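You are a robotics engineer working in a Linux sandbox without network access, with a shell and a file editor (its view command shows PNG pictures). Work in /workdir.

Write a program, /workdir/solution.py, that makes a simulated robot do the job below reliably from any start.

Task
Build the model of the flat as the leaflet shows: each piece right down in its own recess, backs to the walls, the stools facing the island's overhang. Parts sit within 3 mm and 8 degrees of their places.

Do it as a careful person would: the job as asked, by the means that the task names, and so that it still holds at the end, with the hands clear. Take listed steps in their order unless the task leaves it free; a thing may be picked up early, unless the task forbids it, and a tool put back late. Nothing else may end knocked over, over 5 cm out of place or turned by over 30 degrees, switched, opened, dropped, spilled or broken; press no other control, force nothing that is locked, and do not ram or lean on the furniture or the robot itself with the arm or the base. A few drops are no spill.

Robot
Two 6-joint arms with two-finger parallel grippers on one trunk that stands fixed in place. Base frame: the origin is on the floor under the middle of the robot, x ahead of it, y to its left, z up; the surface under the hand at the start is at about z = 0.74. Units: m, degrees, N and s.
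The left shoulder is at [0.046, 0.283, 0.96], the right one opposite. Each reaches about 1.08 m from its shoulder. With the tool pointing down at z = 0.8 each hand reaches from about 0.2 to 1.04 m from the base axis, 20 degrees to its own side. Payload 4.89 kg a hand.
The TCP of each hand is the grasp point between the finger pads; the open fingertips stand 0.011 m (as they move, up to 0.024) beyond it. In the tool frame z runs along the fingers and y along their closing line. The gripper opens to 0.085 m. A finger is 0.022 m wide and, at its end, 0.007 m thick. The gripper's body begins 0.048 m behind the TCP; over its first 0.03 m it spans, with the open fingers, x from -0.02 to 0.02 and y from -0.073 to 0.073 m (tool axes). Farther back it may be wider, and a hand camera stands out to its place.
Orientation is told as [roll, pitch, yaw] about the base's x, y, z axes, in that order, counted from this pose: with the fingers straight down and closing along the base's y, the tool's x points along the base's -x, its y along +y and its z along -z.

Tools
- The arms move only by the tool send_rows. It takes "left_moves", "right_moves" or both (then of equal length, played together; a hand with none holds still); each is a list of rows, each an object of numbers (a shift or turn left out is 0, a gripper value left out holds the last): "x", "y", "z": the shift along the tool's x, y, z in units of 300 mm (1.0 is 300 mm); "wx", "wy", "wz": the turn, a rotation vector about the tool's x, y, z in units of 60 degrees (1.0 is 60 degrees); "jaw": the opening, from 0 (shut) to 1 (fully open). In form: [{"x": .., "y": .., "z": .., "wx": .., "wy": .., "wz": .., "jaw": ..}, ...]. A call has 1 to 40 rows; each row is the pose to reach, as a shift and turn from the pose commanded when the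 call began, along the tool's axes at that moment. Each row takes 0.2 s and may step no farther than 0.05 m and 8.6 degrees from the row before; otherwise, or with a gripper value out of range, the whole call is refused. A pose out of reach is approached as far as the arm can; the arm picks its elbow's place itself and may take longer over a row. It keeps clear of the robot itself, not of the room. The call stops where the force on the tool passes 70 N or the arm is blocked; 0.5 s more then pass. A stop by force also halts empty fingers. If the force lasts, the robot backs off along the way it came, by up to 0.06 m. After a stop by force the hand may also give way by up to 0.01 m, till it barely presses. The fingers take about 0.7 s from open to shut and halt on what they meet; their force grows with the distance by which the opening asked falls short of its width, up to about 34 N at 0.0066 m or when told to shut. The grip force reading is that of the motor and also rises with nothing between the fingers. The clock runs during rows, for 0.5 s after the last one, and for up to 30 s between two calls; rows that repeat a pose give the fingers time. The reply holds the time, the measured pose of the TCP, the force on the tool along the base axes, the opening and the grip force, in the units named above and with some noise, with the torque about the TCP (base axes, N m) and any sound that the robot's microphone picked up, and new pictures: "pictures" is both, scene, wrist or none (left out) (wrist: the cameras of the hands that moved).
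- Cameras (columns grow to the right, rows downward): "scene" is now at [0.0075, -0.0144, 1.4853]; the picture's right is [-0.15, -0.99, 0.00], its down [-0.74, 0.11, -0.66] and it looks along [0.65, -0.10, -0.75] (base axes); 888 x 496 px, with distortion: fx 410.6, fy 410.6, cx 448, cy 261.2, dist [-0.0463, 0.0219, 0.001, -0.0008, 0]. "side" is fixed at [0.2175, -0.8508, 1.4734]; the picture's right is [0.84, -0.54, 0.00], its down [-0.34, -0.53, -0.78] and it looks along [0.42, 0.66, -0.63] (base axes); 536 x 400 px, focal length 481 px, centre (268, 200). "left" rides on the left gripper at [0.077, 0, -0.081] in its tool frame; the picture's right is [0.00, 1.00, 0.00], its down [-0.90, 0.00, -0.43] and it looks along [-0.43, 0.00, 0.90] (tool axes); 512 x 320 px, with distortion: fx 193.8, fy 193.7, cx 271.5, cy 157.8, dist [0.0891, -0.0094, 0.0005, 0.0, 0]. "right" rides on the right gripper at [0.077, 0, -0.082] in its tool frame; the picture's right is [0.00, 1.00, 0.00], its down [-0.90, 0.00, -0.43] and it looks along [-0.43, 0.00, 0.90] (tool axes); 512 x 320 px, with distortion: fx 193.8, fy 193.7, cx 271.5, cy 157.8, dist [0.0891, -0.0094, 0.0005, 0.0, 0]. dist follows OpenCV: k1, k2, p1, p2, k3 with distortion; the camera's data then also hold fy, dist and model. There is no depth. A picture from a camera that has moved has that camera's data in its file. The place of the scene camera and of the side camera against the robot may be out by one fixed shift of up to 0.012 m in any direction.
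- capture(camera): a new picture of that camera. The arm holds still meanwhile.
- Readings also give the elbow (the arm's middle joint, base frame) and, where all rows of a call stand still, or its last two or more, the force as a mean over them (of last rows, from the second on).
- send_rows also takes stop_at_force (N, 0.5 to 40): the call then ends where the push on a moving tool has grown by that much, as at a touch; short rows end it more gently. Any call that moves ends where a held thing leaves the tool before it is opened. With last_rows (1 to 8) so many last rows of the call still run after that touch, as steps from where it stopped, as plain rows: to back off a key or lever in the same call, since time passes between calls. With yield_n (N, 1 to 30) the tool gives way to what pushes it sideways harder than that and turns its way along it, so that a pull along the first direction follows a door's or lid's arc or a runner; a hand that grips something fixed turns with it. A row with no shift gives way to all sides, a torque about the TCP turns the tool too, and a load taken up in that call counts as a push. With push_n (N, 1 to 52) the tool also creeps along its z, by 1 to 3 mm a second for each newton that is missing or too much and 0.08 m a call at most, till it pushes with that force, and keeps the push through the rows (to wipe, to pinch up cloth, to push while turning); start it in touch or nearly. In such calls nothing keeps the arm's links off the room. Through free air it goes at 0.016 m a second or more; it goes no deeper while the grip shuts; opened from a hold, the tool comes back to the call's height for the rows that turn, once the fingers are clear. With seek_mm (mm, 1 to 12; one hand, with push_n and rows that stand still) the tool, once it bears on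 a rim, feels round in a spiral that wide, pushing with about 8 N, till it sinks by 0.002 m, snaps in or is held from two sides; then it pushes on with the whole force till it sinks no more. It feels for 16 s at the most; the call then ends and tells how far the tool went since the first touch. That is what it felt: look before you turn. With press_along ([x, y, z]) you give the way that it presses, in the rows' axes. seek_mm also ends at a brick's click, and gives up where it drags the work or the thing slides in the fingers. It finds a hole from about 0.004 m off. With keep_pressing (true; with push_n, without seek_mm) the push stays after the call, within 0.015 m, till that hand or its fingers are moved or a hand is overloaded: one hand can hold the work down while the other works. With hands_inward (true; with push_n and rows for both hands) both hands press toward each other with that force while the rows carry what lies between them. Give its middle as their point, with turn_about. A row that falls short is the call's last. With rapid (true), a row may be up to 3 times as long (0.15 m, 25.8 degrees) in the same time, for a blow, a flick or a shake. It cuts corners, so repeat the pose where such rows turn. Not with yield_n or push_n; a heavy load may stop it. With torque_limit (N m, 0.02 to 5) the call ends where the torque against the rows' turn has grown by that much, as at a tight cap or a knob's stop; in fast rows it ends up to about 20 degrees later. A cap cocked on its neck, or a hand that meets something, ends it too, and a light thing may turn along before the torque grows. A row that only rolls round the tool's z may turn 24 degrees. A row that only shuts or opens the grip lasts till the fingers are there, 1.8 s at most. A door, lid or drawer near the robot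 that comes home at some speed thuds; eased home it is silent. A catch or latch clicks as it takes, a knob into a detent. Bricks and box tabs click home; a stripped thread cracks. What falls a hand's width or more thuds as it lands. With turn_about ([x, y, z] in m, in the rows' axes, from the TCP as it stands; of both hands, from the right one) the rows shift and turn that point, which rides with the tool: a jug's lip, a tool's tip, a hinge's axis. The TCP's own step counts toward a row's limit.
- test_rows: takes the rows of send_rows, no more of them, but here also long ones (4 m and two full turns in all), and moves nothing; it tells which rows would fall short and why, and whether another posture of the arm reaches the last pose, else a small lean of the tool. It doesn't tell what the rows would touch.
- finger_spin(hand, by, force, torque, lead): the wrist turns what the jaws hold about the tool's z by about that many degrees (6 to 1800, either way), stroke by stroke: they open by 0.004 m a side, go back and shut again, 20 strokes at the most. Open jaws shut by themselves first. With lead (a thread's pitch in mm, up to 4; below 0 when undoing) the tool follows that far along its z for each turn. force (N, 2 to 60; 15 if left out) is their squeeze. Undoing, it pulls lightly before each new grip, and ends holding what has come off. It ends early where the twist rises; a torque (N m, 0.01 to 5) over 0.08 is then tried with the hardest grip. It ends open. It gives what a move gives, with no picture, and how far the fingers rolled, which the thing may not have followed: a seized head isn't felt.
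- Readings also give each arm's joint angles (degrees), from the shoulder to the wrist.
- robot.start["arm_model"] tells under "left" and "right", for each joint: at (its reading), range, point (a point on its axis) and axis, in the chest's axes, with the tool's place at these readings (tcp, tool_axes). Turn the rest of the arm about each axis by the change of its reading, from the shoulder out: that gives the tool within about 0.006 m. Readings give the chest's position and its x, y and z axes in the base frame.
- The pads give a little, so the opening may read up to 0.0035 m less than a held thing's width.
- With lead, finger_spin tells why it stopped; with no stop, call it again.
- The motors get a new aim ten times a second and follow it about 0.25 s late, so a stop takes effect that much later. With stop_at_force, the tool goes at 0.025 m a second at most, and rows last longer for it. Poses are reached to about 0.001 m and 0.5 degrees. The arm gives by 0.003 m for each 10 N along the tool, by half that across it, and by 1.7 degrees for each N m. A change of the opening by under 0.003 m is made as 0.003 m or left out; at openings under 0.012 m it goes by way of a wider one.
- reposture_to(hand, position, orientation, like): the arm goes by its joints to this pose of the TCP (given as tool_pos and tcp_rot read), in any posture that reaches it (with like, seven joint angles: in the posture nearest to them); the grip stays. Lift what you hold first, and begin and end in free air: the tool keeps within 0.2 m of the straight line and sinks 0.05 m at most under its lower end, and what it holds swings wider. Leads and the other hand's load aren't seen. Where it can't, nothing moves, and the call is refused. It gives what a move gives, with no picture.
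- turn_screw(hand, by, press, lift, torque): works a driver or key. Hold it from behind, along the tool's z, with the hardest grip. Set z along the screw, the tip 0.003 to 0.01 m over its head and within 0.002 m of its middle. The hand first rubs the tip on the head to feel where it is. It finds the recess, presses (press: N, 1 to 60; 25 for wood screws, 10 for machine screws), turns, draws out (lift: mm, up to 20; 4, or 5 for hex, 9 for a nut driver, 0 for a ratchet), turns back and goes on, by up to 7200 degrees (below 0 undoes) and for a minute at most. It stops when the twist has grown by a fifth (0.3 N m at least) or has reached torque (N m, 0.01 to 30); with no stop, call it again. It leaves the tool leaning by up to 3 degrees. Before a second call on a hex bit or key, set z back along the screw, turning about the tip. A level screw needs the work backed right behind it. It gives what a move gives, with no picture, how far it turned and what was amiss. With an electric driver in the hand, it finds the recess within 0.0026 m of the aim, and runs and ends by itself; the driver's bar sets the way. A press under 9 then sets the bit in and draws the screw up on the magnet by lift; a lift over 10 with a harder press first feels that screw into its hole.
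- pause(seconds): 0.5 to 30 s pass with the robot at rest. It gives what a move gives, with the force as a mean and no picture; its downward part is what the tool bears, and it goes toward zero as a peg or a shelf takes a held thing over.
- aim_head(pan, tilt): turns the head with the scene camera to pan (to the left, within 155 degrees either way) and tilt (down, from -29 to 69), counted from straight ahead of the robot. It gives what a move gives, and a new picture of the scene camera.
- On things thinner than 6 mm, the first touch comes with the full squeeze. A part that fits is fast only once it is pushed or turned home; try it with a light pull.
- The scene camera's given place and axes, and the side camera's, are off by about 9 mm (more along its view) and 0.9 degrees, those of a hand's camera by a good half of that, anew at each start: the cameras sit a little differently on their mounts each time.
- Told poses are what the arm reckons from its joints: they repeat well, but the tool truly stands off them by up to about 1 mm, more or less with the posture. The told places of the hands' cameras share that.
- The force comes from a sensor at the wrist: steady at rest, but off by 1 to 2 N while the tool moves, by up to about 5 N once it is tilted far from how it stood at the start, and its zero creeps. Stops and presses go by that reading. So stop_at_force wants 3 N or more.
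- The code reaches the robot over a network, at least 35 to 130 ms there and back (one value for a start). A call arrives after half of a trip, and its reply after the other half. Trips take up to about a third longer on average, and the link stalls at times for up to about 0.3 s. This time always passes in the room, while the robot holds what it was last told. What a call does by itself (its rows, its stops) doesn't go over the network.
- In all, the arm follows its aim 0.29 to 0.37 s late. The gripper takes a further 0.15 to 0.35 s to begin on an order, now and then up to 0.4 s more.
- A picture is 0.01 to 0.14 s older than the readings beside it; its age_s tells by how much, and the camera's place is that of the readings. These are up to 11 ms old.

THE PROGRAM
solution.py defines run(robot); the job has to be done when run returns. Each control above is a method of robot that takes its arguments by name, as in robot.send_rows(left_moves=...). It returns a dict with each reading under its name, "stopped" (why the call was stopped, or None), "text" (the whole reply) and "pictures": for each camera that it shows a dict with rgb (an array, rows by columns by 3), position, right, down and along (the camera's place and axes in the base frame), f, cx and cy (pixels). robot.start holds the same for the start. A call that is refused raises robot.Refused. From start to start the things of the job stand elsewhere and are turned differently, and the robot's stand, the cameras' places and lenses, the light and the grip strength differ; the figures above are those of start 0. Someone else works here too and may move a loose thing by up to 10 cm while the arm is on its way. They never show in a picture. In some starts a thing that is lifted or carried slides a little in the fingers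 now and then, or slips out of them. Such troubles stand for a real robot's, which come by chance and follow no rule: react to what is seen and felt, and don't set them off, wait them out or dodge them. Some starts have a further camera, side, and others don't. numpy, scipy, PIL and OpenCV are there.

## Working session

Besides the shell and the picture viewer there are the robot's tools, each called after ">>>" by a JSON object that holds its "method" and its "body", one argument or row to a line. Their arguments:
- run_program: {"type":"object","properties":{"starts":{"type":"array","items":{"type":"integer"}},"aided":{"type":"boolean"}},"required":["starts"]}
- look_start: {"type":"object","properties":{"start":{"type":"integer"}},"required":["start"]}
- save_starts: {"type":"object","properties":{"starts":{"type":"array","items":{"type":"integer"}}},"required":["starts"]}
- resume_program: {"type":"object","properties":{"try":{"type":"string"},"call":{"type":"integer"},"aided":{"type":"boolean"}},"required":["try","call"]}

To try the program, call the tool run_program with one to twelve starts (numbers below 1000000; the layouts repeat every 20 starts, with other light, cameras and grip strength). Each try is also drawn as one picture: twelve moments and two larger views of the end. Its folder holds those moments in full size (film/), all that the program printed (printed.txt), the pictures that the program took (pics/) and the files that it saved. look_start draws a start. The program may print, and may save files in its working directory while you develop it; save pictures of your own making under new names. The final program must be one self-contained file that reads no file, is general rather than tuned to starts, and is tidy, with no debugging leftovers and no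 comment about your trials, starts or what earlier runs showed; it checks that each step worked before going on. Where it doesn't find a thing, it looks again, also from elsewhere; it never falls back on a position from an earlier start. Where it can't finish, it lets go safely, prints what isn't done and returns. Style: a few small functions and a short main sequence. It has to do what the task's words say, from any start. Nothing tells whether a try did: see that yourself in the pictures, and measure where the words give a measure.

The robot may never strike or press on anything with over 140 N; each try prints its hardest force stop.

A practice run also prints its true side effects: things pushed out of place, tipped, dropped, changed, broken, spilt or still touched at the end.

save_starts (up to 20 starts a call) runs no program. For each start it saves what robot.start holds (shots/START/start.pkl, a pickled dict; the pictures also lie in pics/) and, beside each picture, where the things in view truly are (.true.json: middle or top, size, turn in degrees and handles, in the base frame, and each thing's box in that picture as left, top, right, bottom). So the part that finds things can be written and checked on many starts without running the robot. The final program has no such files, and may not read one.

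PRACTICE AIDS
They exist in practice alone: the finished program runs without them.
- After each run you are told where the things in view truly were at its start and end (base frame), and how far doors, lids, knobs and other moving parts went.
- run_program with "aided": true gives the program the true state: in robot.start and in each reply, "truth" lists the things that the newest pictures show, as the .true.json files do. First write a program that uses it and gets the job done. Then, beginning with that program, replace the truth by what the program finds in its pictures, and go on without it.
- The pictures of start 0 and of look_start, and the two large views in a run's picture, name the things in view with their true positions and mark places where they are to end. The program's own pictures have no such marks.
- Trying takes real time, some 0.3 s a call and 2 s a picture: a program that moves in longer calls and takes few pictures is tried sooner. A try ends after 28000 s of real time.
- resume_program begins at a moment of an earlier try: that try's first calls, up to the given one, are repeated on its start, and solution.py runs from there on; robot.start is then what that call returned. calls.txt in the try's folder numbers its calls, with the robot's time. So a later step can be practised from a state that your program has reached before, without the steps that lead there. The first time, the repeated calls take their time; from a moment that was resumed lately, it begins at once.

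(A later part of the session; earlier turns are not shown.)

>>> {"method": "run_program", "body": {
  "starts": [1,2,4,5,6,7,8,9],
  "aided": true
}}

```text
start 1: the program ran to its end; ended at 426 s after 278 calls; force stops 0; side effects: fm blue wall is still touched; picture: runs/014_start1/film.png
truly, at the start (base frame, m): model base middle [0.68, -0.103, 0.751], turned -91.0 degrees; model hob unit middle [0.583, -0.419, 0.761], turned 163.0 degrees; model fridge unit middle [0.606, -0.55, 0.772], turned -40.0 degrees; model island middle [0.455, -0.199, 0.768], turned -83.0 degrees; model stool middle [0.442, -0.102, 0.762], turned 54.0 degrees; model stool middle [0.429, 0.077, 0.762], turned 160.0 degrees; model tv unit middle [0.515, 0.349, 0.761], turned 140.0 degrees; model sofa middle [0.483, 0.037, 0.758], turned -92.0 degrees; large model table middle [0.828, 0.221, 0.752], turned -164.0 degrees; small model table middle [0.524, -0.126, 0.754], turned 2.0 degrees; model balcony wall middle [0.69, 0.255, 0.792], turned -90.0 degrees; model window wall middle [0.808, -0.464, 0.792], turned -83.0 degrees; panelled model wall middle [0.74, 0.255, 0.792], turned -90.0 degrees; blue model wall middle [0.59, 0.255, 0.792], turned -90.0 degrees; marble model wall middle [0.758, -0.47, 0.792], turned -83.0 degrees; cream model wall middle [0.64, 0.255, 0.792], turned -90.0 degrees
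truly, at the end (base frame, m): model base middle [0.68, -0.103, 0.751], turned -91.0 degrees; model hob unit middle [0.691, -0.291, 0.775], turned 179.0 degrees; model fridge unit middle [0.612, -0.229, 0.786], turned 89.0 degrees; model island middle [0.457, -0.197, 0.768], turned -85.0 degrees; model stool middle [0.741, -0.166, 0.776], turned -1.0 degrees; model stool middle [0.703, -0.207, 0.763], turned -3.0 degrees; model tv unit middle [0.716, 0.044, 0.784], turned -110.0 degrees; model sofa middle [0.619, -0.006, 0.772], turned 89.0 degrees; large model table middle [0.668, -0.031, 0.766], turned 89.0 degrees; small model table middle [0.667, 0.019, 0.768], turned -91.0 degrees; model balcony wall middle [0.69, 0.255, 0.792], turned -90.0 degrees; model window wall middle [0.808, -0.464, 0.792], turned -83.0 degrees; panelled model wall middle [0.768, 0.007, 0.794], turned -91.0 degrees; blue model wall middle [0.766, -0.182, 0.816], turned -90.0 degrees; marble model wall middle [0.763, -0.267, 0.794], turned 89.0 degrees; cream model wall middle [0.64, 0.255, 0.792], turned -90.0 degrees
4.95   -0.24 -100.14   -0.01    6.37 -179.79] -0.29 base [ 681.58 -103.46  -91.06] 0.8 [ 0.02 -0.01 -0.08 -0.02  0.02 -0.01] 0.8
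        pic 78
 391.5 held [ -0.41  -0.06 -92.31  -0.12   2.13 179.85] -0.17 base [ 681.6  -103.3   -91.13] 0.89 [-0.    0.05  0.12  0.01 -0.01  0.01] 0.9
 395.4     touch [  1.99   3.33  -4.52 -11.34   2.47  -0.45]
 398.8     righted [-0.84 -1.37 -5.45  0.18  0.14  0.27]
 400.9     down [ -0.89  -0.3  -10.59   0.18  -0.36  -0.23]
        pic 79
 405.5 after [ 681.52 -103.62  -91.07] 0.78 [-0.3   0.01  1.41 -0.4  -0.76 -0.13] 0.75
 405.5 grip blue wall right [  -0.     -0.    -84.74    0.      0.   -180.  ] 22.0 8
        pic 80
 409.1 track blue wall [591.51 255.11 752.     0.44   0.   -89.9 ] 0.8105325988736871
        pic 81
 410.5 track blue wall [590.69 255.01 751.99  -0.04   0.   -90.43] 0.8735721891381947
        pic 82
 413.9 shut 8.0 [   2.32   -0.18  -85.39    0.14   -0.   -179.9 ] 0.2079250133037573
        pic 83
 419.7 held [   3.12   -0.02  -85.36    0.24    0.63 -179.9 ] -0.14 base [ 681.39 -103.18  -91.04] 0.94 [ 0.    0.01  0.03 -0.01 -0.   -0.01] 0.95
        pic 84
 424.4 held [  17.52    0.    -79.3     0.19   12.   -179.9 ] -0.13 base [ 681.35 -103.04  -91.11] 0.93 [ 0.02  0.01  0.04  0.   -0.01 -0.01] 0.94
 425.8       stop stopped in row 2 (right hand): the force on the tool changed by as much as was asked; the commanded pose now lies on the row's line, as far along as the tool got [0.4, 0.9, -1.2] [-0.11, 0.06, 0.02]
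 425.8     touch [13.71  0.79 12.57 -3.36  9.09  0.29]
Traceback (most recent call last):
  File "solution.py", line 703, in run
    job.place(piece)
    ~~~~~~~~~^^^^^^^
  File "solution.py", line 645, in place
    self.set_in(arm, piece, held)
    ~~~~~~~~~~~^^^^^^^^^^^^^^^^^^
  File "solution.py", line 638, in set_in
    if self.insert(arm, piece, held, recess):
       ~~~~~~~~~~~^^^^^^^^^^^^^^^^^^^^^^^^^^
  File "solution.py", line 620, in insert
    if arm.send(slide + sink + right, stop_at_force=12):
       ~~~~~~~~^^^^^^^^^^^^^^^^^^^^^^^^^^^^^^^^^^^^^^^^
  File "solution.py", line 395, in send
    reply = self.robot.send_rows(**{self.side + "_moves": rows}, **options)
  File "solution.py", line 665, in call
    r = getattr(s.r, name)(**k)
Refused: row 1 steps farther than a row can; nothing moved

start 2: the program ran to its end; ended at 243 s after 144 calls; force stops 0; side effects: fm stool b is still touched; picture: runs/014_start2/film.png
truly, at the start (base frame, m): model base middle [0.644, -0.149, 0.751], turned -86.0 degrees; model hob unit middle [0.422, -0.343, 0.761], turned 125.0 degrees; model fridge unit middle [0.479, -0.512, 0.772], turned -1.0 degrees; model island middle [0.431, -0.21, 0.768], turned -165.0 degrees; model stool middle [0.492, -0.121, 0.762], turned 4.0 degrees; model stool middle [0.443, -0.045, 0.762], turned -113.0 degrees; model tv unit middle [0.478, 0.295, 0.761], turned 171.0 degrees; model sofa middle [0.399, 0.075, 0.758], turned -36.0 degrees; large model table middle [0.489, 0.181, 0.752], turned 47.0 degrees; small model table middle [0.412, -0.15, 0.754], turned 129.0 degrees; model balcony wall middle [0.705, 0.252, 0.792], turned -67.0 degrees; model window wall middle [0.704, -0.514, 0.792], turned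 -68.0 degrees; panelled model wall middle [0.751, 0.271, 0.792], turned -67.0 degrees; blue model wall middle [0.613, 0.213, 0.792], turned -67.0 degrees; marble model wall middle [0.658, -0.533, 0.792], turned -68.0 degrees; cream model wall middle [0.659, 0.233, 0.792], turned -67.0 degrees
truly, at the end (base frame, m): model base middle [0.643, -0.149, 0.751], turned -87.0 degrees; model hob unit middle [0.669, -0.335, 0.775], turned -176.0 degrees; model fridge unit middle [0.585, -0.279, 0.786], turned 93.0 degrees; model island middle [0.432, -0.284, 0.768], turned -167.0 degrees; model stool middle [0.708, -0.207, 0.776], turned 3.0 degrees; model stool middle [0.663, -0.212, 0.804], turned 4.0 degrees; model tv unit middle [0.478, 0.295, 0.761], turned 171.0 degrees; model sofa middle [0.399, 0.075, 0.758], turned -36.0 degrees; large model table middle [0.489, 0.181, 0.752], turned 47.0 degrees; small model table middle [0.412, -0.15, 0.754], turned 129.0 degrees; model balcony wall middle [0.705, 0.252, 0.792], turned -67.0 degrees; model window wall middle [0.704, -0.514, 0.792], turned -68.0 degrees; panelled model wall middle [0.751, 0.271, 0.792], turned -67.0 degrees; blue model wall middle [0.613, 0.213, 0.792], turned -67.0 degrees; marble model wall middle [0.658, -0.533, 0.792], turned -68.0 degrees; cream model wall middle [0.659, 0.233, 0.792], turned -67.0 degrees

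 193.1 held [  0.29   0.56 -52.     0.02  -0.01 -90.01] 0.52 base [ 642.77 -149.62  -86.51] 0.98 [-0.01 -0.27  0.14  0.04 -0.   -0.01] 0.98
        pic 37
 198.2 held [ -0.33   0.09 -51.92  -1.44   0.06 -90.01] 0.55 base [ 642.97 -149.64  -86.54] 0.92 [-0.06 -0.06  0.16  0.01  0.01 -0.  ] 0.92
 201.8     touch [ 2.12  3.01 -4.37 -6.99 -7.02 -0.09]
 205.2     righted [-1.03 -0.34 -5.16 -0.05 -0.15 -0.07]
 207.0       stop stopped in row 6 (right hand): the force on the tool changed by as much as was asked; the commanded pose now lies on the row's line, as far along as the tool got [-0.3, 0.8, 1.0] [-0.13, -0.09, 0.02]
 207.0     down [ 0.27 -0.26 -5.96 -0.05 -0.15 -0.07]
        pic 38
 210.8 held [ -0.25   0.53 -51.88  -1.45  -0.01 -90.  ] 0.58 base [ 642.65 -149.92  -86.5 ] 0.99 [ 0.   -0.12  0.08  0.02  0.01 -0.01] 0.99
        pic 39
 215.9 held [ -1.3    0.06 -49.65  -2.43   0.07 -90.01] 0.6 base [ 642.76 -149.82  -86.52] 0.94 [-0.06 -0.06  0.15  0.02  0.01  0.  ] 0.93
 219.4     touch [ 2.69  2.97 -4.42 -7.07 -6.92 -0.03]
 222.9     righted [-1.26 -0.87 -3.6  -0.04 -0.14 -0.1 ]
 224.0       stop stopped in row 3 (right hand): the force on the tool changed by as much as was asked; the commanded pose now lies on the row's line, as far along as the tool got [0.7, 0.9, 1.0] [-0.07, -0.14, 0.03]
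 224.0     down [-0.68 -0.72 -3.48  0.06 -0.14 -0.1 ]
        pic 40
 227.9 held [ -1.22   0.38 -49.66  -2.42   0.   -90.01] 0.61 base [ 642.64 -149.52  -86.51] 0.99 [ 0.   -0.25  0.1   0.05  0.01 -0.01] 0.99
        pic 41
 232.9 held [ -1.3    0.13 -49.66  -2.43   0.06 -90.01] 0.6 base [ 642.84 -149.78  -86.52] 0.92 [-0.07 -0.07  0.15  0.01  0.   -0.  ] 0.92
 236.4     touch [ 2.85  2.42 -4.23 -6.77 -7.12 -0.25]
 239.9     righted [-1.22 -0.11 -3.25  0.07  0.16 -0.08]
 241.1       stop stopped in row 3 (right hand): the force on the tool changed by as much as was asked; the commanded pose now lies on the row's line, as far along as the tool got [-0.3, 0.9, 1.5] [0.03, -0.14, 0.0]
 241.1     down [-0.21 -0.93 -4.05  0.17  0.06  0.01]
 242.6 TROUBLE stool it does not go into its recess
        pic 42
Traceback (most recent call last):
  File "solution.py", line 703, in run
    job.place(piece)
    ~~~~~~~~~^^^^^^^
  File "solution.py", line 645, in place
    self.set_in(arm, piece, held)
    ~~~~~~~~~~~^^^^^^^^^^^^^^^^^^
  File "solution.py", line 641, in set_in
    raise Trouble("it does not go into its recess")
<run_path>.Trouble: it does not go into its recess

start 4: the program ran to its end; ended at 604 s after 358 calls; force stops 0; side effects: none; picture: runs/014_start4/film.png
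truly, at the start (base frame, m): model base middle [0.679, -0.244, 0.751], turned -89.0 degrees; model hob unit middle [0.462, -0.363, 0.761], turned -177.0 degrees; model fridge unit middle [0.502, -0.6, 0.772], turned -34.0 degrees; model island middle [0.477, -0.275, 0.768], turned -79.0 degrees; model stool middle [0.467, -0.155, 0.762], turned -114.0 degrees; model stool middle [0.489, -0.2, 0.762], turned 144.0 degrees; model tv unit middle [0.468, 0.044, 0.761], turned -84.0 degrees; model sofa middle [0.485, 0.222, 0.758], turned -82.0 degrees; large model table middle [0.523, -0.13, 0.752], turned -167.0 degrees; small model table middle [0.418, -0.054, 0.754], turned 107.0 degrees; model balcony wall middle [0.682, 0.141, 0.792], turned -77.0 degrees; model window wall middle [0.7, -0.636, 0.792], turned -90.0 degrees; panelled model wall middle [0.73, 0.152, 0.792], turned -77.0 degrees; blue model wall middle [0.584, 0.119, 0.792], turned -77.0 degrees; marble model wall middle [0.65, -0.636, 0.792], turned -90.0 degrees; cream model wall middle [0.633, 0.13, 0.792], turned -77.0 degrees
truly, at the end (base frame, m): model base middle [0.678, -0.245, 0.751], turned -90.0 degrees; model hob unit middle [0.694, -0.432, 0.775], turned -180.0 degrees; model fridge unit middle [0.614, -0.372, 0.786], turned 90.0 degrees; model island middle [0.72, -0.342, 0.782], turned 0.0 degrees; model stool middle [0.74, -0.306, 0.776], turned 0.0 degrees; model stool middle [0.696, -0.306, 0.776], turned 0.0 degrees; model tv unit middle [0.748, -0.185, 0.775], turned -89.0 degrees; model sofa middle [0.615, -0.149, 0.772], turned 90.0 degrees; large model table middle [0.664, -0.173, 0.766], turned -90.0 degrees; small model table middle [0.662, -0.123, 0.768], turned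 -179.0 degrees; model balcony wall middle [0.677, -0.039, 0.794], turned -179.0 degrees; model window wall middle [0.68, -0.451, 0.794], turned 1.0 degrees; panelled model wall middle [0.764, -0.133, 0.794], turned -90.0 degrees; blue model wall middle [0.667, -0.083, 0.802], turned -166.0 degrees; marble model wall middle [0.766, -0.405, 0.794], turned -89.0 degrees; cream model wall middle [0.591, -0.124, 0.794], turned -90.0 degrees
6   -0.01   -0.   -179.7 ] 0.0003565902297846435
        pic 96
 543.8 held [  45.31    0.69  -83.61    0.08   10.5  -179.81] 0.08 base [ 679.11 -245.31  -89.67] 0.9 [-0.01  0.03  0.15 -0.03  0.    0.  ] 0.88
        pic 97
 549.0 held [  46.24    0.64  -82.76    0.09   11.25 -179.8 ] 0.08 base [ 679.4  -245.58  -89.61] 0.95 [-0.02  0.14  0.2  -0.03  0.01 -0.01] 0.95
 551.3       stop stopped in row 6 (right hand): the force on the tool changed by as much as was asked; the commanded pose now lies on the row's line, as far along as the tool got [-0.6, -0.4, -0.1] [0.09, 0.01, 0.01]
 551.3     touch [  3.58   0.47   5.08 -10.3    2.89  -0.52]
 554.9     righted [-1.81  1.51 -3.04 -0.5   0.34  0.1 ]
 557.2       stop stopped in row 7 (right hand): the force on the tool changed by as much as was asked; the commanded pose now lies on the row's line, as far along as the tool got [-0.8, -0.3, 1.5] [-0.05, -0.13, 0.0]
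 557.2     down [-0.89  0.43 -9.27 -0.3  -0.06  0.04]
        pic 98
 562.7 after [ 679.21 -245.77  -89.54] 0.93 [ 0.22  0.22  0.91 -1.06 -0.26  1.04] 0.63
 562.7 grip cream wall right [ 41.     0.   -84.74   0.     0.     0.  ] 22.0 8
        pic 99
 569.9 track cream wall [632.09 130.42 752.01  -0.34   0.   101.85] 0.6056914980161366
        pic 100
 571.4 track cream wall [632.87 130.34 752.01  -0.4    0.   102.52] 0.9742288673746043
        pic 101
 575.2 shut 8.1 [ 40.35   0.4  -84.82  -0.2   -0.    -0.03] 1.376197354316711
        pic 102
 580.5 held [ 35.33   0.22 -86.13  -0.32   3.87  -0.05] 1.23 base [ 678.42 -244.62  -89.53] 0.86 [ 0.1  -0.    0.09 -0.03  0.01 -0.02] 0.87
        pic 103
 585.5 held [ 35.33   0.3  -86.13  -0.26   3.88  -0.03] 1.23 base [ 678.22 -244.92  -89.63] 0.84 [ 0.01 -0.    0.06 -0.01 -0.    0.  ] 0.84
 588.7       stop stopped in row 11 (right hand): the force on the tool changed by as much as was asked; the commanded pose now lies on the row's line, as far along as the tool got [-0.7, -0.4, -0.2] [0.0, -0.11, 0.03]
 588.7     touch [  1.92   2.28  -0.15 -10.99  -2.4   -0.23]
 592.3     righted [-1.33 -0.82 -5.6   0.06 -0.12  0.02]
 594.2       stop stopped in row 6 (right hand): the force on the tool changed by as much as was asked; the commanded pose now lies on the row's line, as far along as the tool got [-0.1, -0.6, -0.2] [0.05, -0.08, 0.03]
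 594.2     down [-0.33 -0.76 -6.9   0.16 -0.12  0.02]
        pic 104
 599.9 after [ 678.54 -244.92  -89.5 ] 0.91 [ 0.12 -0.02  0.74 -0.32  0.87 -0.45] 0.76
        pic 105

start 5: the program ran to its end; ended at 628 s after 367 calls; force stops 0; side effects: none; picture: runs/014_start5/film.png
truly, at the start (base frame, m): model base middle [0.624, -0.309, 0.751], turned -88.0 degrees; model hob unit middle [0.431, -0.435, 0.761], turned -37.0 degrees; model fridge unit middle [0.425, -0.644, 0.772], turned -54.0 degrees; model island middle [0.397, -0.315, 0.768], turned 119.0 degrees; model stool middle [0.475, -0.213, 0.762], turned 65.0 degrees; model stool middle [0.43, -0.137, 0.762], turned -11.0 degrees; model tv unit middle [0.452, 0.156, 0.761], turned 90.0 degrees; model sofa middle [0.463, 0.022, 0.758], turned 131.0 degrees; large model table middle [0.379, -0.028, 0.752], turned -60.0 degrees; small model table middle [0.466, -0.263, 0.754], turned 99.0 degrees; model balcony wall middle [0.686, 0.07, 0.792], turned -106.0 degrees; model window wall middle [0.581, -0.688, 0.792], turned -92.0 degrees; panelled model wall middle [0.734, 0.056, 0.792], turned -106.0 degrees; blue model wall middle [0.59, 0.097, 0.792], turned -106.0 degrees; marble model wall middle [0.531, -0.686, 0.792], turned -92.0 degrees; cream model wall middle [0.638, 0.083, 0.792], turned -106.0 degrees
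truly, at the end (base frame, m): model base middle [0.624, -0.309, 0.751], turned -88.0 degrees; model hob unit middle [0.647, -0.496, 0.775], turned -177.0 degrees; model fridge unit middle [0.563, -0.438, 0.786], turned 92.0 degrees; model island middle [0.668, -0.405, 0.782], turned 2.0 degrees; model stool middle [0.688, -0.368, 0.776], turned 2.0 degrees; model stool middle [0.644, -0.371, 0.776], turned 2.0 degrees; model tv unit middle [0.691, -0.246, 0.775], turned -88.0 degrees; model sofa middle [0.557, -0.215, 0.772], turned 92.0 degrees; large model table middle [0.607, -0.238, 0.766], turned 2.0 degrees; small model table middle [0.602, -0.188, 0.768], turned -178.0 degrees; model balcony wall middle [0.616, -0.103, 0.794], turned -177.0 degrees; model window wall middle [0.632, -0.515, 0.794], turned 2.0 degrees; panelled model wall middle [0.705, -0.197, 0.798], turned -87.0 degrees; blue model wall middle [0.713, -0.38, 0.794], turned 92.0 degrees; marble model wall middle [0.716, -0.467, 0.794], turned -87.0 degrees; cream model wall middle [0.532, -0.192, 0.794], turned -88.0 degrees
k brown wall [ 631.07 -691.76  752.      0.52   -0.     87.29] 0.8889618602557346
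        pic 94
 559.7 track brown wall [ 630.91 -691.37  752.01    0.84    0.     87.35] 0.8960147015266804
        pic 95
 563.2 shut 8.1 [ 24.79   0.74 -90.11  -0.05  -0.   179.95] 0.5553748059272766
        pic 96
 568.5 held [ 29.51   0.87 -95.2   -0.03   3.5  179.7 ] 0.31 base [ 624.15 -310.06  -87.88] 0.9 [-0.06  0.01  0.09 -0.02  0.    0.  ] 0.9
        pic 97
 573.4 held [ 27.5    0.72 -92.95   0.02   2.   179.78] 0.28 base [ 624.57 -310.59  -87.71] 0.95 [ 0.02 -0.01 -0.06  0.01 -0.   -0.01] 0.95
 577.3     touch [  1.12   1.57  -2.84 -10.91   2.13   0.32]
 580.9     righted [-0.26 -0.02 -4.31 -0.1   0.8  -0.31]
 583.2       stop stopped in row 7 (right hand): the force on the tool changed by as much as was asked; the commanded pose now lies on the row's line, as far along as the tool got [-0.1, -0.2, 1.7] [-0.24, -0.07, 0.0]
 583.2     down [-1.06  0.09 -9.54  0.01 -0.2  -0.  ]
        pic 98
 588.1 after [ 624.51 -309.56  -87.66] 0.87 [ 0.02  0.21  1.37 -1.01  0.43 -0.38] 0.57
 588.1 grip cream wall right [ 41.     0.   -84.74   0.     0.     0.  ] 22.0 8
        pic 99
 594.4 track cream wall [639.66  88.26 752.01  -0.74   0.    73.31] 0.730934980420282
        pic 100
 596.0 track cream wall [637.81  87.5  751.96   0.75   0.01  74.17] 0.9114030877902863
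        pic 101
 599.7 shut 8.1 [ 36.3   -0.08 -84.42  -0.51   0.    -0.07] 1.1724381103515624
        pic 102
 605.2 held [ 35.82  -0.37 -85.15  -0.73   0.37  -0.13] 1.35 base [ 622.94 -310.14  -87.86] 0.86 [-0.06  0.03  0.11 -0.02 -0.   -0.  ] 0.86
        pic 103
 610.2 held [ 35.82  -0.26 -85.16  -0.62   0.37  -0.16] 1.28 base [ 622.67 -309.94  -87.83] 0.8 [ 0.    0.08  0.11 -0.02  0.    0.03] 0.92
 613.8       stop stopped in row 13 (right hand): the force on the tool changed by as much as was asked; the commanded pose now lies on the row's line, as far along as the tool got [0.0, -0.1, -1.3] [-0.02, 0.03, 0.0]
 613.8     touch [  2.39   2.64  -1.99 -10.69  -2.36  -0.22]
 617.3     righted [-1.29  0.39 -4.93 -0.3  -0.13 -0.15]
 619.5       stop stopped in row 7 (right hand): the force on the tool changed by as much as was asked; the commanded pose now lies on the row's line, as far along as the tool got [0.6, 0.7, -0.3] [0.04, -0.01, 0.02]
 619.5     down [-1.09  0.42 -7.96 -0.3   0.27 -0.05]
        pic 104
 623.8 after [ 622.98 -309.93  -87.64] 0.92 [-0.06  0.05  0.25 -0.4   0.24 -0.65] 0.74
        pic 105

start 6: the program ran to its end; ended at 632 s after 376 calls; force stops 0; side effects: none; picture: runs/014_start6/film.png
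truly, at the start (base frame, m): model base middle [0.673, -0.099, 0.751], turned -87.0 degrees; model hob unit middle [0.489, -0.321, 0.761], turned -75.0 degrees; model fridge unit middle [0.523, -0.55, 0.772], turned 10.0 degrees; model island middle [0.49, -0.14, 0.768], turned -99.0 degrees; model stool middle [0.468, -0.038, 0.762], turned -88.0 degrees; model stool middle [0.495, 0.061, 0.762], turned -88.0 degrees; model tv unit middle [0.548, 0.342, 0.761], turned -147.0 degrees; model sofa middle [0.501, 0.158, 0.758], turned 111.0 degrees; large model table middle [0.448, 0.034, 0.752], turned 117.0 degrees; small model table middle [0.505, -0.217, 0.754], turned 155.0 degrees; model balcony wall middle [0.797, 0.298, 0.792], turned -64.0 degrees; model window wall middle [0.705, -0.48, 0.792], turned -86.0 degrees; panelled model wall middle [0.842, 0.32, 0.792], turned -64.0 degrees; blue model wall middle [0.707, 0.254, 0.792], turned -64.0 degrees; marble model wall middle [0.655, -0.484, 0.792], turned -86.0 degrees; cream model wall middle [0.752, 0.276, 0.792], turned -64.0 degrees
truly, at the end (base frame, m): model base middle [0.673, -0.099, 0.751], turned -87.0 degrees; model hob unit middle [0.696, -0.285, 0.775], turned -178.0 degrees; model fridge unit middle [0.612, -0.227, 0.786], turned 92.0 degrees; model island middle [0.718, -0.194, 0.782], turned 3.0 degrees; model stool middle [0.737, -0.158, 0.776], turned 3.0 degrees; model stool middle [0.693, -0.16, 0.776], turned 3.0 degrees; model tv unit middle [0.74, -0.036, 0.775], turned -87.0 degrees; model sofa middle [0.499, 0.158, 0.758], turned 117.0 degrees; large model table middle [0.656, -0.027, 0.766], turned 92.0 degrees; small model table middle [0.652, 0.023, 0.768], turned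 93.0 degrees; model balcony wall middle [0.664, 0.107, 0.794], turned 3.0 degrees; model window wall middle [0.683, -0.305, 0.798], turned 2.0 degrees; panelled model wall middle [0.754, 0.016, 0.794], turned -87.0 degrees; blue model wall middle [0.707, 0.254, 0.792], turned -64.0 degrees; marble model wall middle [0.772, -0.257, 0.794], turned -87.0 degrees; cream model wall middle [0.581, 0.018, 0.794], turned 93.0 degrees
 (left hand): the force on the tool changed by as much as was asked; the commanded pose now lies on the row's line, as far along as the tool got [0.4, -2.2, 1.3] [0.27, 0.1, 0.05]
 583.0     touch [  2.82   3.16   4.77 -10.93   2.83  -0.14]
 586.6     righted [-2.58 -1.12 -3.67  0.18  0.05  0.27]
 587.9       stop stopped in row 4 (left hand): the force on the tool changed by as much as was asked; the commanded pose now lies on the row's line, as far along as the tool got [1.4, -1.3, 1.3] [0.01, 0.0, 0.1]
 587.9     down [-0.74 -0.16 -3.63 -0.02 -0.25 -0.03]
        pic 104
 592.1 held [ 42.62  -0.19 -81.25  -0.04   1.   179.55] 0.22 base [672.5  -99.82 -87.48] 0.93 [ 0.01  0.03  0.07 -0.02 -0.   -0.01] 0.92
        pic 105
 597.2 held [ 42.62  -0.11 -81.25   0.23   1.   179.81] 0.18 base [672.02 -99.7  -87.77] 0.87 [ 0.02 -0.01  0.12  0.01 -0.02 -0.  ] 0.87
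 600.2       stop stopped in row 10 (left hand): the force on the tool changed by as much as was asked; the commanded pose now lies on the row's line, as far along as the tool got [-0.4, -2.3, 0.9] [0.38, -0.01, 0.07]
 600.2     touch [  2.32   2.63   0.85 -11.09   2.46  -0.01]
 603.8     righted [ 0.47 -0.73 -4.86  0.02  0.62  0.08]
 605.4       stop stopped in row 5 (left hand): the force on the tool changed by as much as was asked; the commanded pose now lies on the row's line, as far along as the tool got [1.2, -3.0, 1.1] [0.26, 0.13, 0.0]
 605.4     down [-0.83 -0.12 -5.38  0.03 -0.08  0.08]
        pic 106
 609.8 held [ 42.3    0.32 -80.43  -0.05   0.75 179.96] 0.14 base [ 673.06 -100.02  -87.46] 0.91 [ 0.01  0.01  0.05 -0.02 -0.   -0.  ] 0.91
        pic 107
 614.8 held [ 42.3   -0.02 -80.43   0.26   0.75 179.79] 0.11 base [672.76 -99.54 -87.56] 0.8 [-0.03 -0.01  0.1   0.   -0.02 -0.  ] 0.8
 617.5       stop stopped in row 8 (left hand): the force on the tool changed by as much as was asked; the commanded pose now lies on the row's line, as far along as the tool got [0.0, -2.2, 1.0] [0.36, 0.01, 0.07]
 617.5     touch [  1.69   2.06   3.96 -10.96   2.31   0.11]
 621.0     righted [-1.21  0.18 -5.9  -0.15  0.17 -0.05]
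 623.1       stop stopped in row 7 (left hand): the force on the tool changed by as much as was asked; the commanded pose now lies on the row's line, as far along as the tool got [0.6, -2.3, 1.7] [0.31, 0.06, 0.04]
 623.1     down [-0.84 -0.28 -7.1  -0.34 -0.43 -0.06]
        pic 108
 627.5 after [672.78 -99.6  -87.67] 0.75 [-0.22  0.1   2.77 -0.76 -0.48 -0.16] 0.75
        pic 109

start 7: the program ran to its end; ended at 139 s after 80 calls; force stops 0; side effects: fm hob unit is still touched; picture: runs/014_start7/film.png
truly, at the start (base frame, m): model base middle [0.531, -0.146, 0.751], turned -91.0 degrees; model hob unit middle [0.265, -0.137, 0.761], turned -79.0 degrees; model fridge unit middle [0.429, -0.554, 0.772], turned 67.0 degrees; model island middle [0.372, -0.163, 0.768], turned -87.0 degrees; model stool middle [0.373, -0.041, 0.762], turned -25.0 degrees; model stool middle [0.322, 0.022, 0.762], turned -136.0 degrees; model tv unit middle [0.399, 0.384, 0.761], turned 0.0 degrees; model sofa middle [0.261, 0.086, 0.758], turned -90.0 degrees; large model table middle [0.373, 0.181, 0.752], turned -93.0 degrees; small model table middle [0.374, -0.355, 0.754], turned 104.0 degrees; model balcony wall middle [0.611, 0.234, 0.792], turned -98.0 degrees; model window wall middle [0.603, -0.507, 0.792], turned -98.0 degrees; panelled model wall middle [0.66, 0.227, 0.792], turned -98.0 degrees; blue model wall middle [0.511, 0.247, 0.792], turned -98.0 degrees; marble model wall middle [0.553, -0.5, 0.792], turned -98.0 degrees; cream model wall middle [0.561, 0.24, 0.792], turned -98.0 degrees
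truly, at the end (base frame, m): model base middle [0.531, -0.143, 0.751], turned -91.0 degrees; model hob unit middle [0.542, -0.328, 0.802], turned 178.0 degrees; model fridge unit middle [0.463, -0.274, 0.79], turned 89.0 degrees; model island middle [0.372, -0.163, 0.768], turned -87.0 degrees; model stool middle [0.373, -0.041, 0.762], turned -25.0 degrees; model stool middle [0.322, 0.022, 0.762], turned -136.0 degrees; model tv unit middle [0.399, 0.384, 0.761], turned 0.0 degrees; model sofa middle [0.261, 0.086, 0.758], turned -90.0 degrees; large model table middle [0.373, 0.181, 0.752], turned -93.0 degrees; small model table middle [0.374, -0.355, 0.754], turned 104.0 degrees; model balcony wall middle [0.611, 0.234, 0.792], turned -98.0 degrees; model window wall middle [0.603, -0.507, 0.792], turned -98.0 degrees; panelled model wall middle [0.66, 0.227, 0.792], turned -98.0 degrees; blue model wall middle [0.511, 0.247, 0.792], turned -98.0 degrees; marble model wall middle [0.553, -0.5, 0.792], turned -98.0 degrees; cream model wall middle [0.561, 0.24, 0.792], turned -98.0 degrees
.9    0.51 -48.81   0.     6.7  179.9 ] 0.55 base [ 532.17 -149.17  -90.93] 0.43 [-0.3  -0.05 -0.14 -0.04  0.01  0.07] 0.46
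  98.1       stop stopped in row 12 (right hand): the force on the tool changed by as much as was asked; the commanded pose now lies on the row's line, as far along as the tool got [0.2, -0.4, -0.8] [0.07, -0.05, 0.01]
  98.1     touch [ 2.93  2.65 -2.08 -6.84  2.42 -0.14]
 101.5       stop stopped in row 14 (right hand): the force on the tool changed by as much as was asked; the commanded pose now lies on the row's line, as far along as the tool got [-0.1, -0.3, -1.6] [0.02, -0.04, 0.0]
 101.5     jam [-0.28 -1.05 -2.73 -0.05  2.38 -0.05]
        pic 20
 105.4 held [   2.86    0.32  -47.41   -0.01    7.52 -179.98] 0.54 base [ 529.5  -144.09  -91.38] 0.4 [-0.07  0.03  0.4   0.04  0.04  0.05] 0.41
        pic 21
 111.0 held [  2.57   0.37 -47.9   -0.01   6.82 179.88] 0.56 base [ 533.6  -142.17  -92.15] 0.37 [ 0.13  0.06  0.08  0.01  0.02 -0.04] 0.38
 114.7     touch [ 1.91  3.27 -4.47 -7.01  2.83 -0.26]
 118.2     righted [-0.97 -2.26 -4.76  0.29  0.1   0.3 ]
 119.5       stop stopped in row 3 (right hand): the force on the tool changed by as much as was asked; the commanded pose now lies on the row's line, as far along as the tool got [-1.1, -4.0, -0.4] [-0.06, -0.18, 0.12]
 119.5     down [-0.87 -2.25 -4.74  0.39  0.1   0.31]
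        pic 22
 123.6 held [  2.55   0.45 -47.88  -0.     6.86 179.91] 0.55 base [ 529.67 -143.44  -91.46] 0.44 [0.01 0.13 0.25 0.01 0.04 0.05] 0.46
        pic 23
 129.1 held [  2.57   0.39 -47.91  -0.01   6.81 179.87] 0.55 base [ 533.51 -140.8   -92.34] 0.4 [-0.12 -0.07 -0.02  0.    0.    0.03] 0.43
 132.9     touch [ 2.11  1.91 -3.71 -6.99  2.24 -0.05]
 136.4     righted [-0.53 -3.16 -3.42  0.7   0.31  0.16]
 137.5       stop stopped in row 3 (right hand): the force on the tool changed by as much as was asked; the commanded pose now lies on the row's line, as far along as the tool got [-0.1, -4.8, -2.5] [-0.11, -0.06, 0.23]
 137.5     down [-0.29 -1.79 -4.59  0.1   0.01  0.29]
 139.0 TROUBLE hob unit it does not go into its recess
        pic 24
Traceback (most recent call last):
  File "solution.py", line 703, in run
    job.place(piece)
    ~~~~~~~~~^^^^^^^
  File "solution.py", line 645, in place
    self.set_in(arm, piece, held)
    ~~~~~~~~~~~^^^^^^^^^^^^^^^^^^
  File "solution.py", line 641, in set_in
    raise Trouble("it does not go into its recess")
<run_path>.Trouble: it does not go into its recess

start 8: the program ran to its end; ended at 244 s after 141 calls; force stops 0; side effects: fm stool b is still touched; picture: runs/014_start8/film.png
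truly, at the start (base frame, m): model base middle [0.609, -0.246, 0.751], turned -90.0 degrees; model hob unit middle [0.458, -0.497, 0.761], turned -178.0 degrees; model fridge unit middle [0.469, -0.64, 0.772], turned -135.0 degrees; model island middle [0.435, -0.357, 0.768], turned -97.0 degrees; model stool middle [0.433, -0.208, 0.762], turned -84.0 degrees; model stool middle [0.459, -0.136, 0.762], turned -128.0 degrees; model tv unit middle [0.53, 0.209, 0.761], turned 97.0 degrees; model sofa middle [0.493, 0.085, 0.758], turned -22.0 degrees; large model table middle [0.413, -0.026, 0.752], turned -69.0 degrees; small model table middle [0.387, -0.238, 0.754], turned -105.0 degrees; model balcony wall middle [0.71, 0.139, 0.792], turned -85.0 degrees; model window wall middle [0.738, -0.612, 0.792], turned -112.0 degrees; panelled model wall middle [0.76, 0.144, 0.792], turned -85.0 degrees; blue model wall middle [0.611, 0.13, 0.792], turned -85.0 degrees; marble model wall middle [0.691, -0.593, 0.792], turned -112.0 degrees; cream model wall middle [0.661, 0.135, 0.792], turned -85.0 degrees
truly, at the end (base frame, m): model base middle [0.608, -0.247, 0.751], turned -91.0 degrees; model hob unit middle [0.621, -0.434, 0.775], turned 180.0 degrees; model fridge unit middle [0.541, -0.371, 0.786], turned 89.0 degrees; model island middle [0.648, -0.345, 0.782], turned -1.0 degrees; model stool middle [0.669, -0.309, 0.776], turned -1.0 degrees; model stool middle [0.624, -0.31, 0.802], turned -1.0 degrees; model tv unit middle [0.53, 0.209, 0.761], turned 97.0 degrees; model sofa middle [0.493, 0.085, 0.758], turned -22.0 degrees; large model table middle [0.413, -0.026, 0.752], turned -69.0 degrees; small model table middle [0.387, -0.238, 0.754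], turned -105.0 degrees; model balcony wall middle [0.71, 0.139, 0.792], turned -85.0 degrees; model window wall middle [0.738, -0.612, 0.792], turned -112.0 degrees; panelled model wall middle [0.76, 0.144, 0.792], turned -85.0 degrees; blue model wall middle [0.611, 0.13, 0.792], turned -85.0 degrees; marble model wall middle [0.691, -0.593, 0.792], turned -112.0 degrees; cream model wall middle [0.661, 0.135, 0.792], turned -85.0 degrees
 2.69 -0.51 -6.8  -6.96  0.15]
 207.6       stop stopped in row 14 (right hand): the force on the tool changed by as much as was asked; the commanded pose now lies on the row's line, as far along as the tool got [0.6, -0.1, 1.2] [0.0, -0.08, 0.0]
 207.6     jam [-1.09 -1.77 -0.24 -0.08 -0.81 -0.04]
        pic 38
 211.6 held [  4.7    0.54 -45.4   10.09  -0.02 -90.02] 0.48 base [ 608.02 -244.82  -90.56] 0.96 [ 0.   -0.01 -0.11 -0.03  0.    0.01] 0.96
        pic 39
 216.8 held [  4.92   0.51 -45.64  10.04  -0.02 -90.01] 0.52 base [ 607.75 -244.7   -90.55] 0.93 [ 0.03  0.04 -0.11  0.   -0.01  0.01] 0.93
 220.5       stop stopped in row 13 (right hand): the force on the tool changed by as much as was asked; the commanded pose now lies on the row's line, as far along as the tool got [0.5, -0.4, 0.9] [0.05, 0.0, -0.04]
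 220.5     touch [ 2.45  2.27 -1.15 -6.88 -6.81 -0.11]
 224.5       stop stopped in row 14 (right hand): the force on the tool changed by as much as was asked; the commanded pose now lies on the row's line, as far along as the tool got [-0.2, 0.7, 1.7] [-0.05, -0.1, 0.0]
 224.5     jam [-0.69 -1.59 -0.63 -0.16 -0.21 -0.24]
        pic 40
 228.6 held [  4.42   0.53 -45.47   9.61  -0.01 -90.02] 0.53 base [ 608.13 -244.86  -90.56] 0.97 [ 0.01 -0.03 -0.11 -0.   -0.    0.01] 0.97
        pic 41
 233.8 held [  4.45   0.5  -45.41   9.6   -0.01 -90.  ] 0.52 base [ 607.8  -244.65  -90.56] 0.93 [ 0.01  0.02 -0.06  0.   -0.01  0.01] 0.93
 237.3       stop stopped in row 13 (right hand): the force on the tool changed by as much as was asked; the commanded pose now lies on the row's line, as far along as the tool got [-0.7, -0.2, 0.5] [0.02, -0.14, 0.0]
 237.3     touch [ 2.45  2.3  -0.83 -6.93 -7.1   0.16]
 240.8     righted [-0.79 -1.84 -0.48 -0.1  -0.2  -0.31]
 241.9       stop stopped in row 2 (right hand): the force on the tool changed by as much as was asked; the commanded pose now lies on the row's line, as far along as the tool got [0.4, 2.0, 3.6] [0.05, -0.17, -0.01]
 241.9     down [-1.08 -1.09 -0.25  0.   -0.1  -0.13]
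 243.5 TROUBLE stool it does not go into its recess
        pic 42
Traceback (most recent call last):
  File "solution.py", line 703, in run
    job.place(piece)
    ~~~~~~~~~^^^^^^^
  File "solution.py", line 645, in place
    self.set_in(arm, piece, held)
    ~~~~~~~~~~~^^^^^^^^^^^^^^^^^^
  File "solution.py", line 641, in set_in
    raise Trouble("it does not go into its recess")
<run_path>.Trouble: it does not go into its recess

start 9: the program ran to its end; ended at 102 s after 58 calls; force stops 0; side effects: fm fridge unit is still touched; picture: runs/014_start9/film.png
truly, at the start (base frame, m): model base middle [0.549, -0.153, 0.751], turned -88.0 degrees; model hob unit middle [0.367, -0.585, 0.761], turned -73.0 degrees; model fridge unit middle [0.384, -0.451, 0.772], turned 20.0 degrees; model island middle [0.373, -0.096, 0.768], turned 60.0 degrees; model stool middle [0.397, -0.028, 0.762], turned -6.0 degrees; model stool middle [0.421, 0.12, 0.762], turned -146.0 degrees; model tv unit middle [0.478, 0.349, 0.761], turned -22.0 degrees; model sofa middle [0.35, 0.119, 0.758], turned 68.0 degrees; large model table middle [0.75, 0.122, 0.752], turned -111.0 degrees; small model table middle [0.392, -0.313, 0.754], turned 26.0 degrees; model balcony wall middle [0.58, 0.198, 0.792], turned -89.0 degrees; model window wall middle [0.617, -0.501, 0.792], turned -93.0 degrees; panelled model wall middle [0.63, 0.199, 0.792], turned -89.0 degrees; blue model wall middle [0.48, 0.196, 0.792], turned -89.0 degrees; marble model wall middle [0.567, -0.499, 0.792], turned -93.0 degrees; cream model wall middle [0.53, 0.197, 0.792], turned -89.0 degrees
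truly, at the end (base frame, m): model base middle [0.549, -0.153, 0.751], turned -88.0 degrees; model hob unit middle [0.367, -0.585, 0.761], turned -73.0 degrees; model fridge unit middle [0.48, -0.282, 0.814], turned 91.0 degrees; model island middle [0.373, -0.096, 0.768], turned 60.0 degrees; model stool middle [0.397, -0.028, 0.762], turned -6.0 degrees; model stool middle [0.421, 0.12, 0.762], turned -146.0 degrees; model tv unit middle [0.478, 0.349, 0.761], turned -22.0 degrees; model sofa middle [0.35, 0.119, 0.758], turned 68.0 degrees; large model table middle [0.75, 0.122, 0.752], turned -111.0 degrees; small model table middle [0.392, -0.313, 0.754], turned 26.0 degrees; model balcony wall middle [0.58, 0.198, 0.792], turned -89.0 degrees; model window wall middle [0.617, -0.501, 0.792], turned -93.0 degrees; panelled model wall middle [0.63, 0.199, 0.792], turned -89.0 degrees; blue model wall middle [0.48, 0.196, 0.792], turned -89.0 degrees; marble model wall middle [0.567, -0.499, 0.792], turned -93.0 degrees; cream model wall middle [0.53, 0.197, 0.792], turned -89.0 degrees
14 (right hand): the force on the tool changed by as much as was asked; the commanded pose now lies on the row's line, as far along as the tool got [0.3, 0.4, 0.8] [-0.11, -0.1, 0.04]
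  65.2     jam [-2.91 -0.74 -1.15 -0.17 -0.4   0.29]
        pic 14
  69.2 held [  7.07   0.65 -64.24  -0.03  -6.2   -0.01] 0.5 base [ 543.17 -159.66  -88.47] 0.67 [ 0.01  0.09  0.12 -0.01  0.03 -0.01] 0.68
        pic 15
  75.0 held [  7.1    1.15 -64.22  -0.23  -6.22   0.  ] 0.53 base [ 543.89 -159.04  -88.41] 0.69 [ 0.04  0.4   0.37 -0.02  0.06 -0.03] 0.71
  78.2       stop stopped in row 9 (right hand): the force on the tool changed by as much as was asked; the commanded pose now lies on the row's line, as far along as the tool got [0.2, -0.6, -1.0] [0.1, 0.01, 0.02]
  78.2     touch [ 2.42  3.27  2.81 -6.8  -2.13  0.16]
  81.8     righted [-1.25 -1.   -3.76 -0.01 -0.37 -0.08]
  82.9       stop stopped in row 2 (right hand): the force on the tool changed by as much as was asked; the commanded pose now lies on the row's line, as far along as the tool got [-0.2, 0.3, 0.7] [-0.05, -0.1, -0.01]
  82.9     down [-1.24 -0.48 -3.35 -0.01  0.03 -0.08]
        pic 16
  86.9 held [ -0.38   0.53 -62.17   0.03  -3.36  -0.04] 0.38 base [ 543.61 -159.56  -88.3 ] 0.63 [ 0.02  0.1   0.13 -0.01  0.01 -0.02] 0.64
        pic 17
  92.6 held [  1.66   0.93 -63.17  -0.16  -4.41   0.18] 0.6 base [ 543.96 -159.06  -88.49] 0.68 [ 0.03  0.3   0.31 -0.01  0.06 -0.02] 0.68
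  95.5       stop stopped in row 7 (right hand): the force on the tool changed by as much as was asked; the commanded pose now lies on the row's line, as far along as the tool got [-0.7, -0.5, -1.4] [0.06, -0.11, 0.04]
  95.5     touch [ 2.25  1.68  3.34 -6.64 -2.01 -0.32]
  99.0     righted [-1.05 -0.22 -3.34  0.16 -0.76  0.16]
 100.1       stop stopped in row 3 (right hand): the force on the tool changed by as much as was asked; the commanded pose now lies on the row's line, as far along as the tool got [0.3, -0.3, 1.3] [0.01, -0.05, 0.05]
 100.1     down [-1.85  0.32 -1.99  0.07  0.34  0.17]
 101.7 TROUBLE fridge unit it does not go into its recess
        pic 18
Traceback (most recent call last):
  File "solution.py", line 703, in run
    job.place(piece)
    ~~~~~~~~~^^^^^^^
  File "solution.py", line 645, in place
    self.set_in(arm, piece, held)
    ~~~~~~~~~~~^^^^^^^^^^^^^^^^^^
  File "solution.py", line 641, in set_in
    raise Trouble("it does not go into its recess")
<run_path>.Trouble: it does not go into its recess
```

```bash
cd /workdir; for s in 1 2 4 5 6 7 8 9; do echo "== $s"; grep -E "mount|TROUBLE|MOVED|detour|TRUTH" runs/014_start$s/printed.txt | cut -c1-200; grep "stop " runs/014_start$s/printed.txt | grep -v "changed by as much" | cut -c1-250; done
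```

```text
== 1
  19.4 mount left [ 0.72 -2.12  2.97 -0.05 -0.38  0.04] [ 680.2  -102.4   761.88   -0.     -0.    -90.76] 0.9870507739517905 [-76.98   0.    81.6  154.51   0.02  90.02] [-0.05  0.94  0.27]
  36.7 mount right [ 8.66 -0.65  3.14 -0.11  0.35 -0.16] [ 681.66 -103.51  761.32   -0.     -0.    -90.92] 0.9597621101743027 [-77.03  -0.08  81.72 154.5    0.02  90.  ] [ 1.07 -0.3  -0.31]
 114.1 TROUBLE island the right arm was stopped: stopped in row 3 (right hand): the held thing left the tool; the commanded pose is now the measured one
 116.9 TRUTH [{'name': 'model island', 'centre': [0.457, -0.197, 0.768], 'size': [0.074, 0.036, 0.057], 'yaw': -85.0, 'tilt': 0, 'foot_top_z': [0.74, 0.797]}]
 170.7 TROUBLE stool the right arm was stopped: stopped in row 8 (right hand): the held thing left the tool; the commanded pose is now the measured one
 173.5 TRUTH [{'name': 'model stool', 'centre': [0.74, -0.166, 0.776], 'size': [0.018, 0.018, 0.044], 'yaw': -1.0, 'tilt': 0, 'foot_top_z': [0.754, 0.798]}, {'name': 'model stool', 'centre': [0.703, -
 232.6 TROUBLE tv unit the left arm was stopped: stopped in row 16 (left hand): the held thing left the tool; the commanded pose is now the measured one
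 234.3 TRUTH [{'name': 'model tv unit', 'centre': [0.702, 0.042, 0.784], 'size': [0.07, 0.016, 0.043], 'yaw': -119.0, 'tilt': 0, 'foot_top_z': [0.762, 0.805]}]
 114.1       stop stopped in row 3 (right hand): the held thing left the tool; the commanded pose is now the measured one [0.0, 0.4, -0.2] [-0.06, -0.02, 0.0]
 170.7       stop stopped in row 8 (right hand): the held thing left the tool; the commanded pose is now the measured one [-0.7, -0.5, 0.9] [0.08, -0.1, 0.01]
 232.6       stop stopped in row 16 (left hand): the held thing left the tool; the commanded pose is now the measured one [-0.1, 0.6, -0.5] [-0.1, -0.01, -0.01]
== 2
  19.8 mount left [ 2.32  0.81  5.18  0.28 -0.32  0.31] [ 644.67 -148.24  762.4    -0.     -0.    -86.5 ] 0.980638450174351 [-77.03   0.01  80.98 154.55  -0.01  90.03] [1.06 0.22 1.02]
  37.2 mount right [-1.98  0.08 -8.75 -0.12  0.1   0.08] [ 643.47 -149.66  761.47   -0.     -0.    -86.33] 0.9774411525910006 [-77.05  -0.03  81.58 154.58  -0.01  90.03] [ 0.13 -1.38 -0.17]
 242.6 TROUBLE stool it does not go into its recess
== 4
  20.9 mount left [-2.85  0.55 -1.95  0.17  0.13  0.61] [ 679.96 -244.28  762.84    0.      0.    -89.49] 0.7945291935563595 [-76.89  -0.08  81.14 154.52  -0.02  89.95] [0.91 0.36 0.81]
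  39.4 mount right [ 1.08 -3.63  1.66  0.05 -0.34  0.19] [ 679.15 -245.01  762.02    0.      0.    -89.38] 0.9602918933276499 [-76.97   0.06  81.32 154.49  -0.    89.96] [-0.06 -1.17 -0.16]
 456.7 TROUBLE blue wall the right arm was stopped: stopped in row 13 (right hand): the held thing left the tool; the commanded pose is now the measured one
 458.6 TRUTH [{'name': 'blue model wall', 'centre': [0.667, -0.083, 0.802], 'size': [0.07, 0.008, 0.08], 'yaw': -166.0, 'tilt': 0, 'foot_top_z': [0.762, 0.842]}]
 456.7       stop stopped in row 13 (right hand): the held thing left the tool; the commanded pose is now the measured one [-0.7, -0.1, -0.3] [-0.02, -0.11, -0.01]
== 5
  21.1 mount left [ 0.   -5.01 -1.54 -0.21 -0.53 -0.58] [ 624.54 -308.25  762.41   -0.     -0.    -87.48] 0.982471595379484 [-76.8    0.08  81.6  154.55  -0.01  90.06] [0.69 0.49 0.49]
  39.2 mount right [-4.85 -2.2  -9.04 -0.22 -0.13 -0.33] [ 624.08 -309.73  761.82   -0.      0.    -87.71] 0.9191634956379633 [-77.03  -0.29  81.49 154.56  -0.03  90.06] [ 0.43 -0.89 -0.03]
== 6
  20.2 mount left [ 7.93 -4.42 -6.1   0.07  0.05  0.19] [672.86 -99.55 761.91   0.    -0.   -87.59] 0.9750992440749572 [-76.93  -0.12  81.54 154.53   0.02  89.85] [ 0.18 -0.59  0.31]
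  38.4 mount right [-0.01  0.21  5.07 -0.6   0.17 -0.08] [671.52 -98.42 761.01  -0.    -0.   -87.39] 0.9767144713663425 [-77.05  -0.17  81.31 154.49   0.05  89.88] [-0.96  0.22 -0.11]
 229.7 TROUBLE sofa the right arm was stopped: stopped in row 3 (right hand): the held thing left the tool; the commanded pose is now the measured one
 233.0 TRUTH [{'name': 'model sofa', 'centre': [0.499, 0.158, 0.758], 'size': [0.098, 0.032, 0.036], 'yaw': 117.0, 'tilt': 0, 'foot_top_z': [0.74, 0.776]}]
 348.6 MOVED panelled wall [842. 320. 752.   0.   0. -64.]
 424.0 TROUBLE blue wall the right arm fell short
 425.7 TRUTH [{'name': 'blue model wall', 'centre': [0.707, 0.254, 0.792], 'size': [0.07, 0.008, 0.08], 'yaw': -64.0, 'tilt': 0, 'foot_top_z': [0.752, 0.832]}]
 472.8 MOVED balcony wall [797. 298. 752.   0.   0. -64.]
 554.6 MOVED cream wall [752. 276. 752.   0.   0. -64.]
 229.7       stop stopped in row 3 (right hand): the held thing left the tool; the commanded pose is now the measured one [-0.2, 0.1, -0.2] [-0.01, -0.02, 0.0]
== 7
  19.7 mount left [ 5.84  0.14  9.99  0.26  0.08 -2.68] [ 535.61 -146.95  761.9     0.     -0.    -88.39] 0.789505876708612 [-76.86  -0.1   81.64 154.48  -0.04  89.98] [ 0.2  -0.86  0.38]
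  37.0 mount right [-4.1  -4.89 12.18 -1.12  1.23 -0.04] [ 529.55 -146.27  761.55    0.     -0.    -89.4 ] 0.6079593561071123 [-76.83   0.06  81.19 154.52   0.01  90.01] [-1.22  0.05  0.21]
 139.0 TROUBLE hob unit it does not go into its recess
== 8
  20.2 mount left [3.02 1.67 5.04 0.2  0.35 0.12] [ 608.56 -246.6   761.97   -0.     -0.    -90.21] 0.9721929906497667 [-76.86  -0.    81.11 154.46   0.01  90.01] [-0.8   0.02  0.69]
  38.2 mount right [ -4.81  -7.1  -10.39  -0.09   0.05  -0.  ] [ 608.85 -244.83  759.48    0.     -0.    -90.39] 0.8827197837571701 [-76.93  -0.03  80.93 154.43   0.    90.04] [0.18 0.76 0.41]
 243.5 TROUBLE stool it does not go into its recess
== 9
  19.7 mount left [ 4.34  4.78  2.4   0.53 -0.59  2.22] [ 543.33 -154.25  763.14    0.      0.    -90.31] 0.44823389221173976 [-77.     0.01  80.83 154.45  -0.01  89.96] [1.12 0.23 1.21]
  37.2 mount right [-0.02 -3.52 -6.17  0.03  0.31  0.23] [ 546.36 -159.5   761.85   -0.      0.    -88.54] 0.7600086375785308 [-76.94  -0.19  81.54 154.46   0.01  90.  ] [-0.17 -1.37 -0.15]
 101.7 TROUBLE fridge unit it does not go into its recess
```

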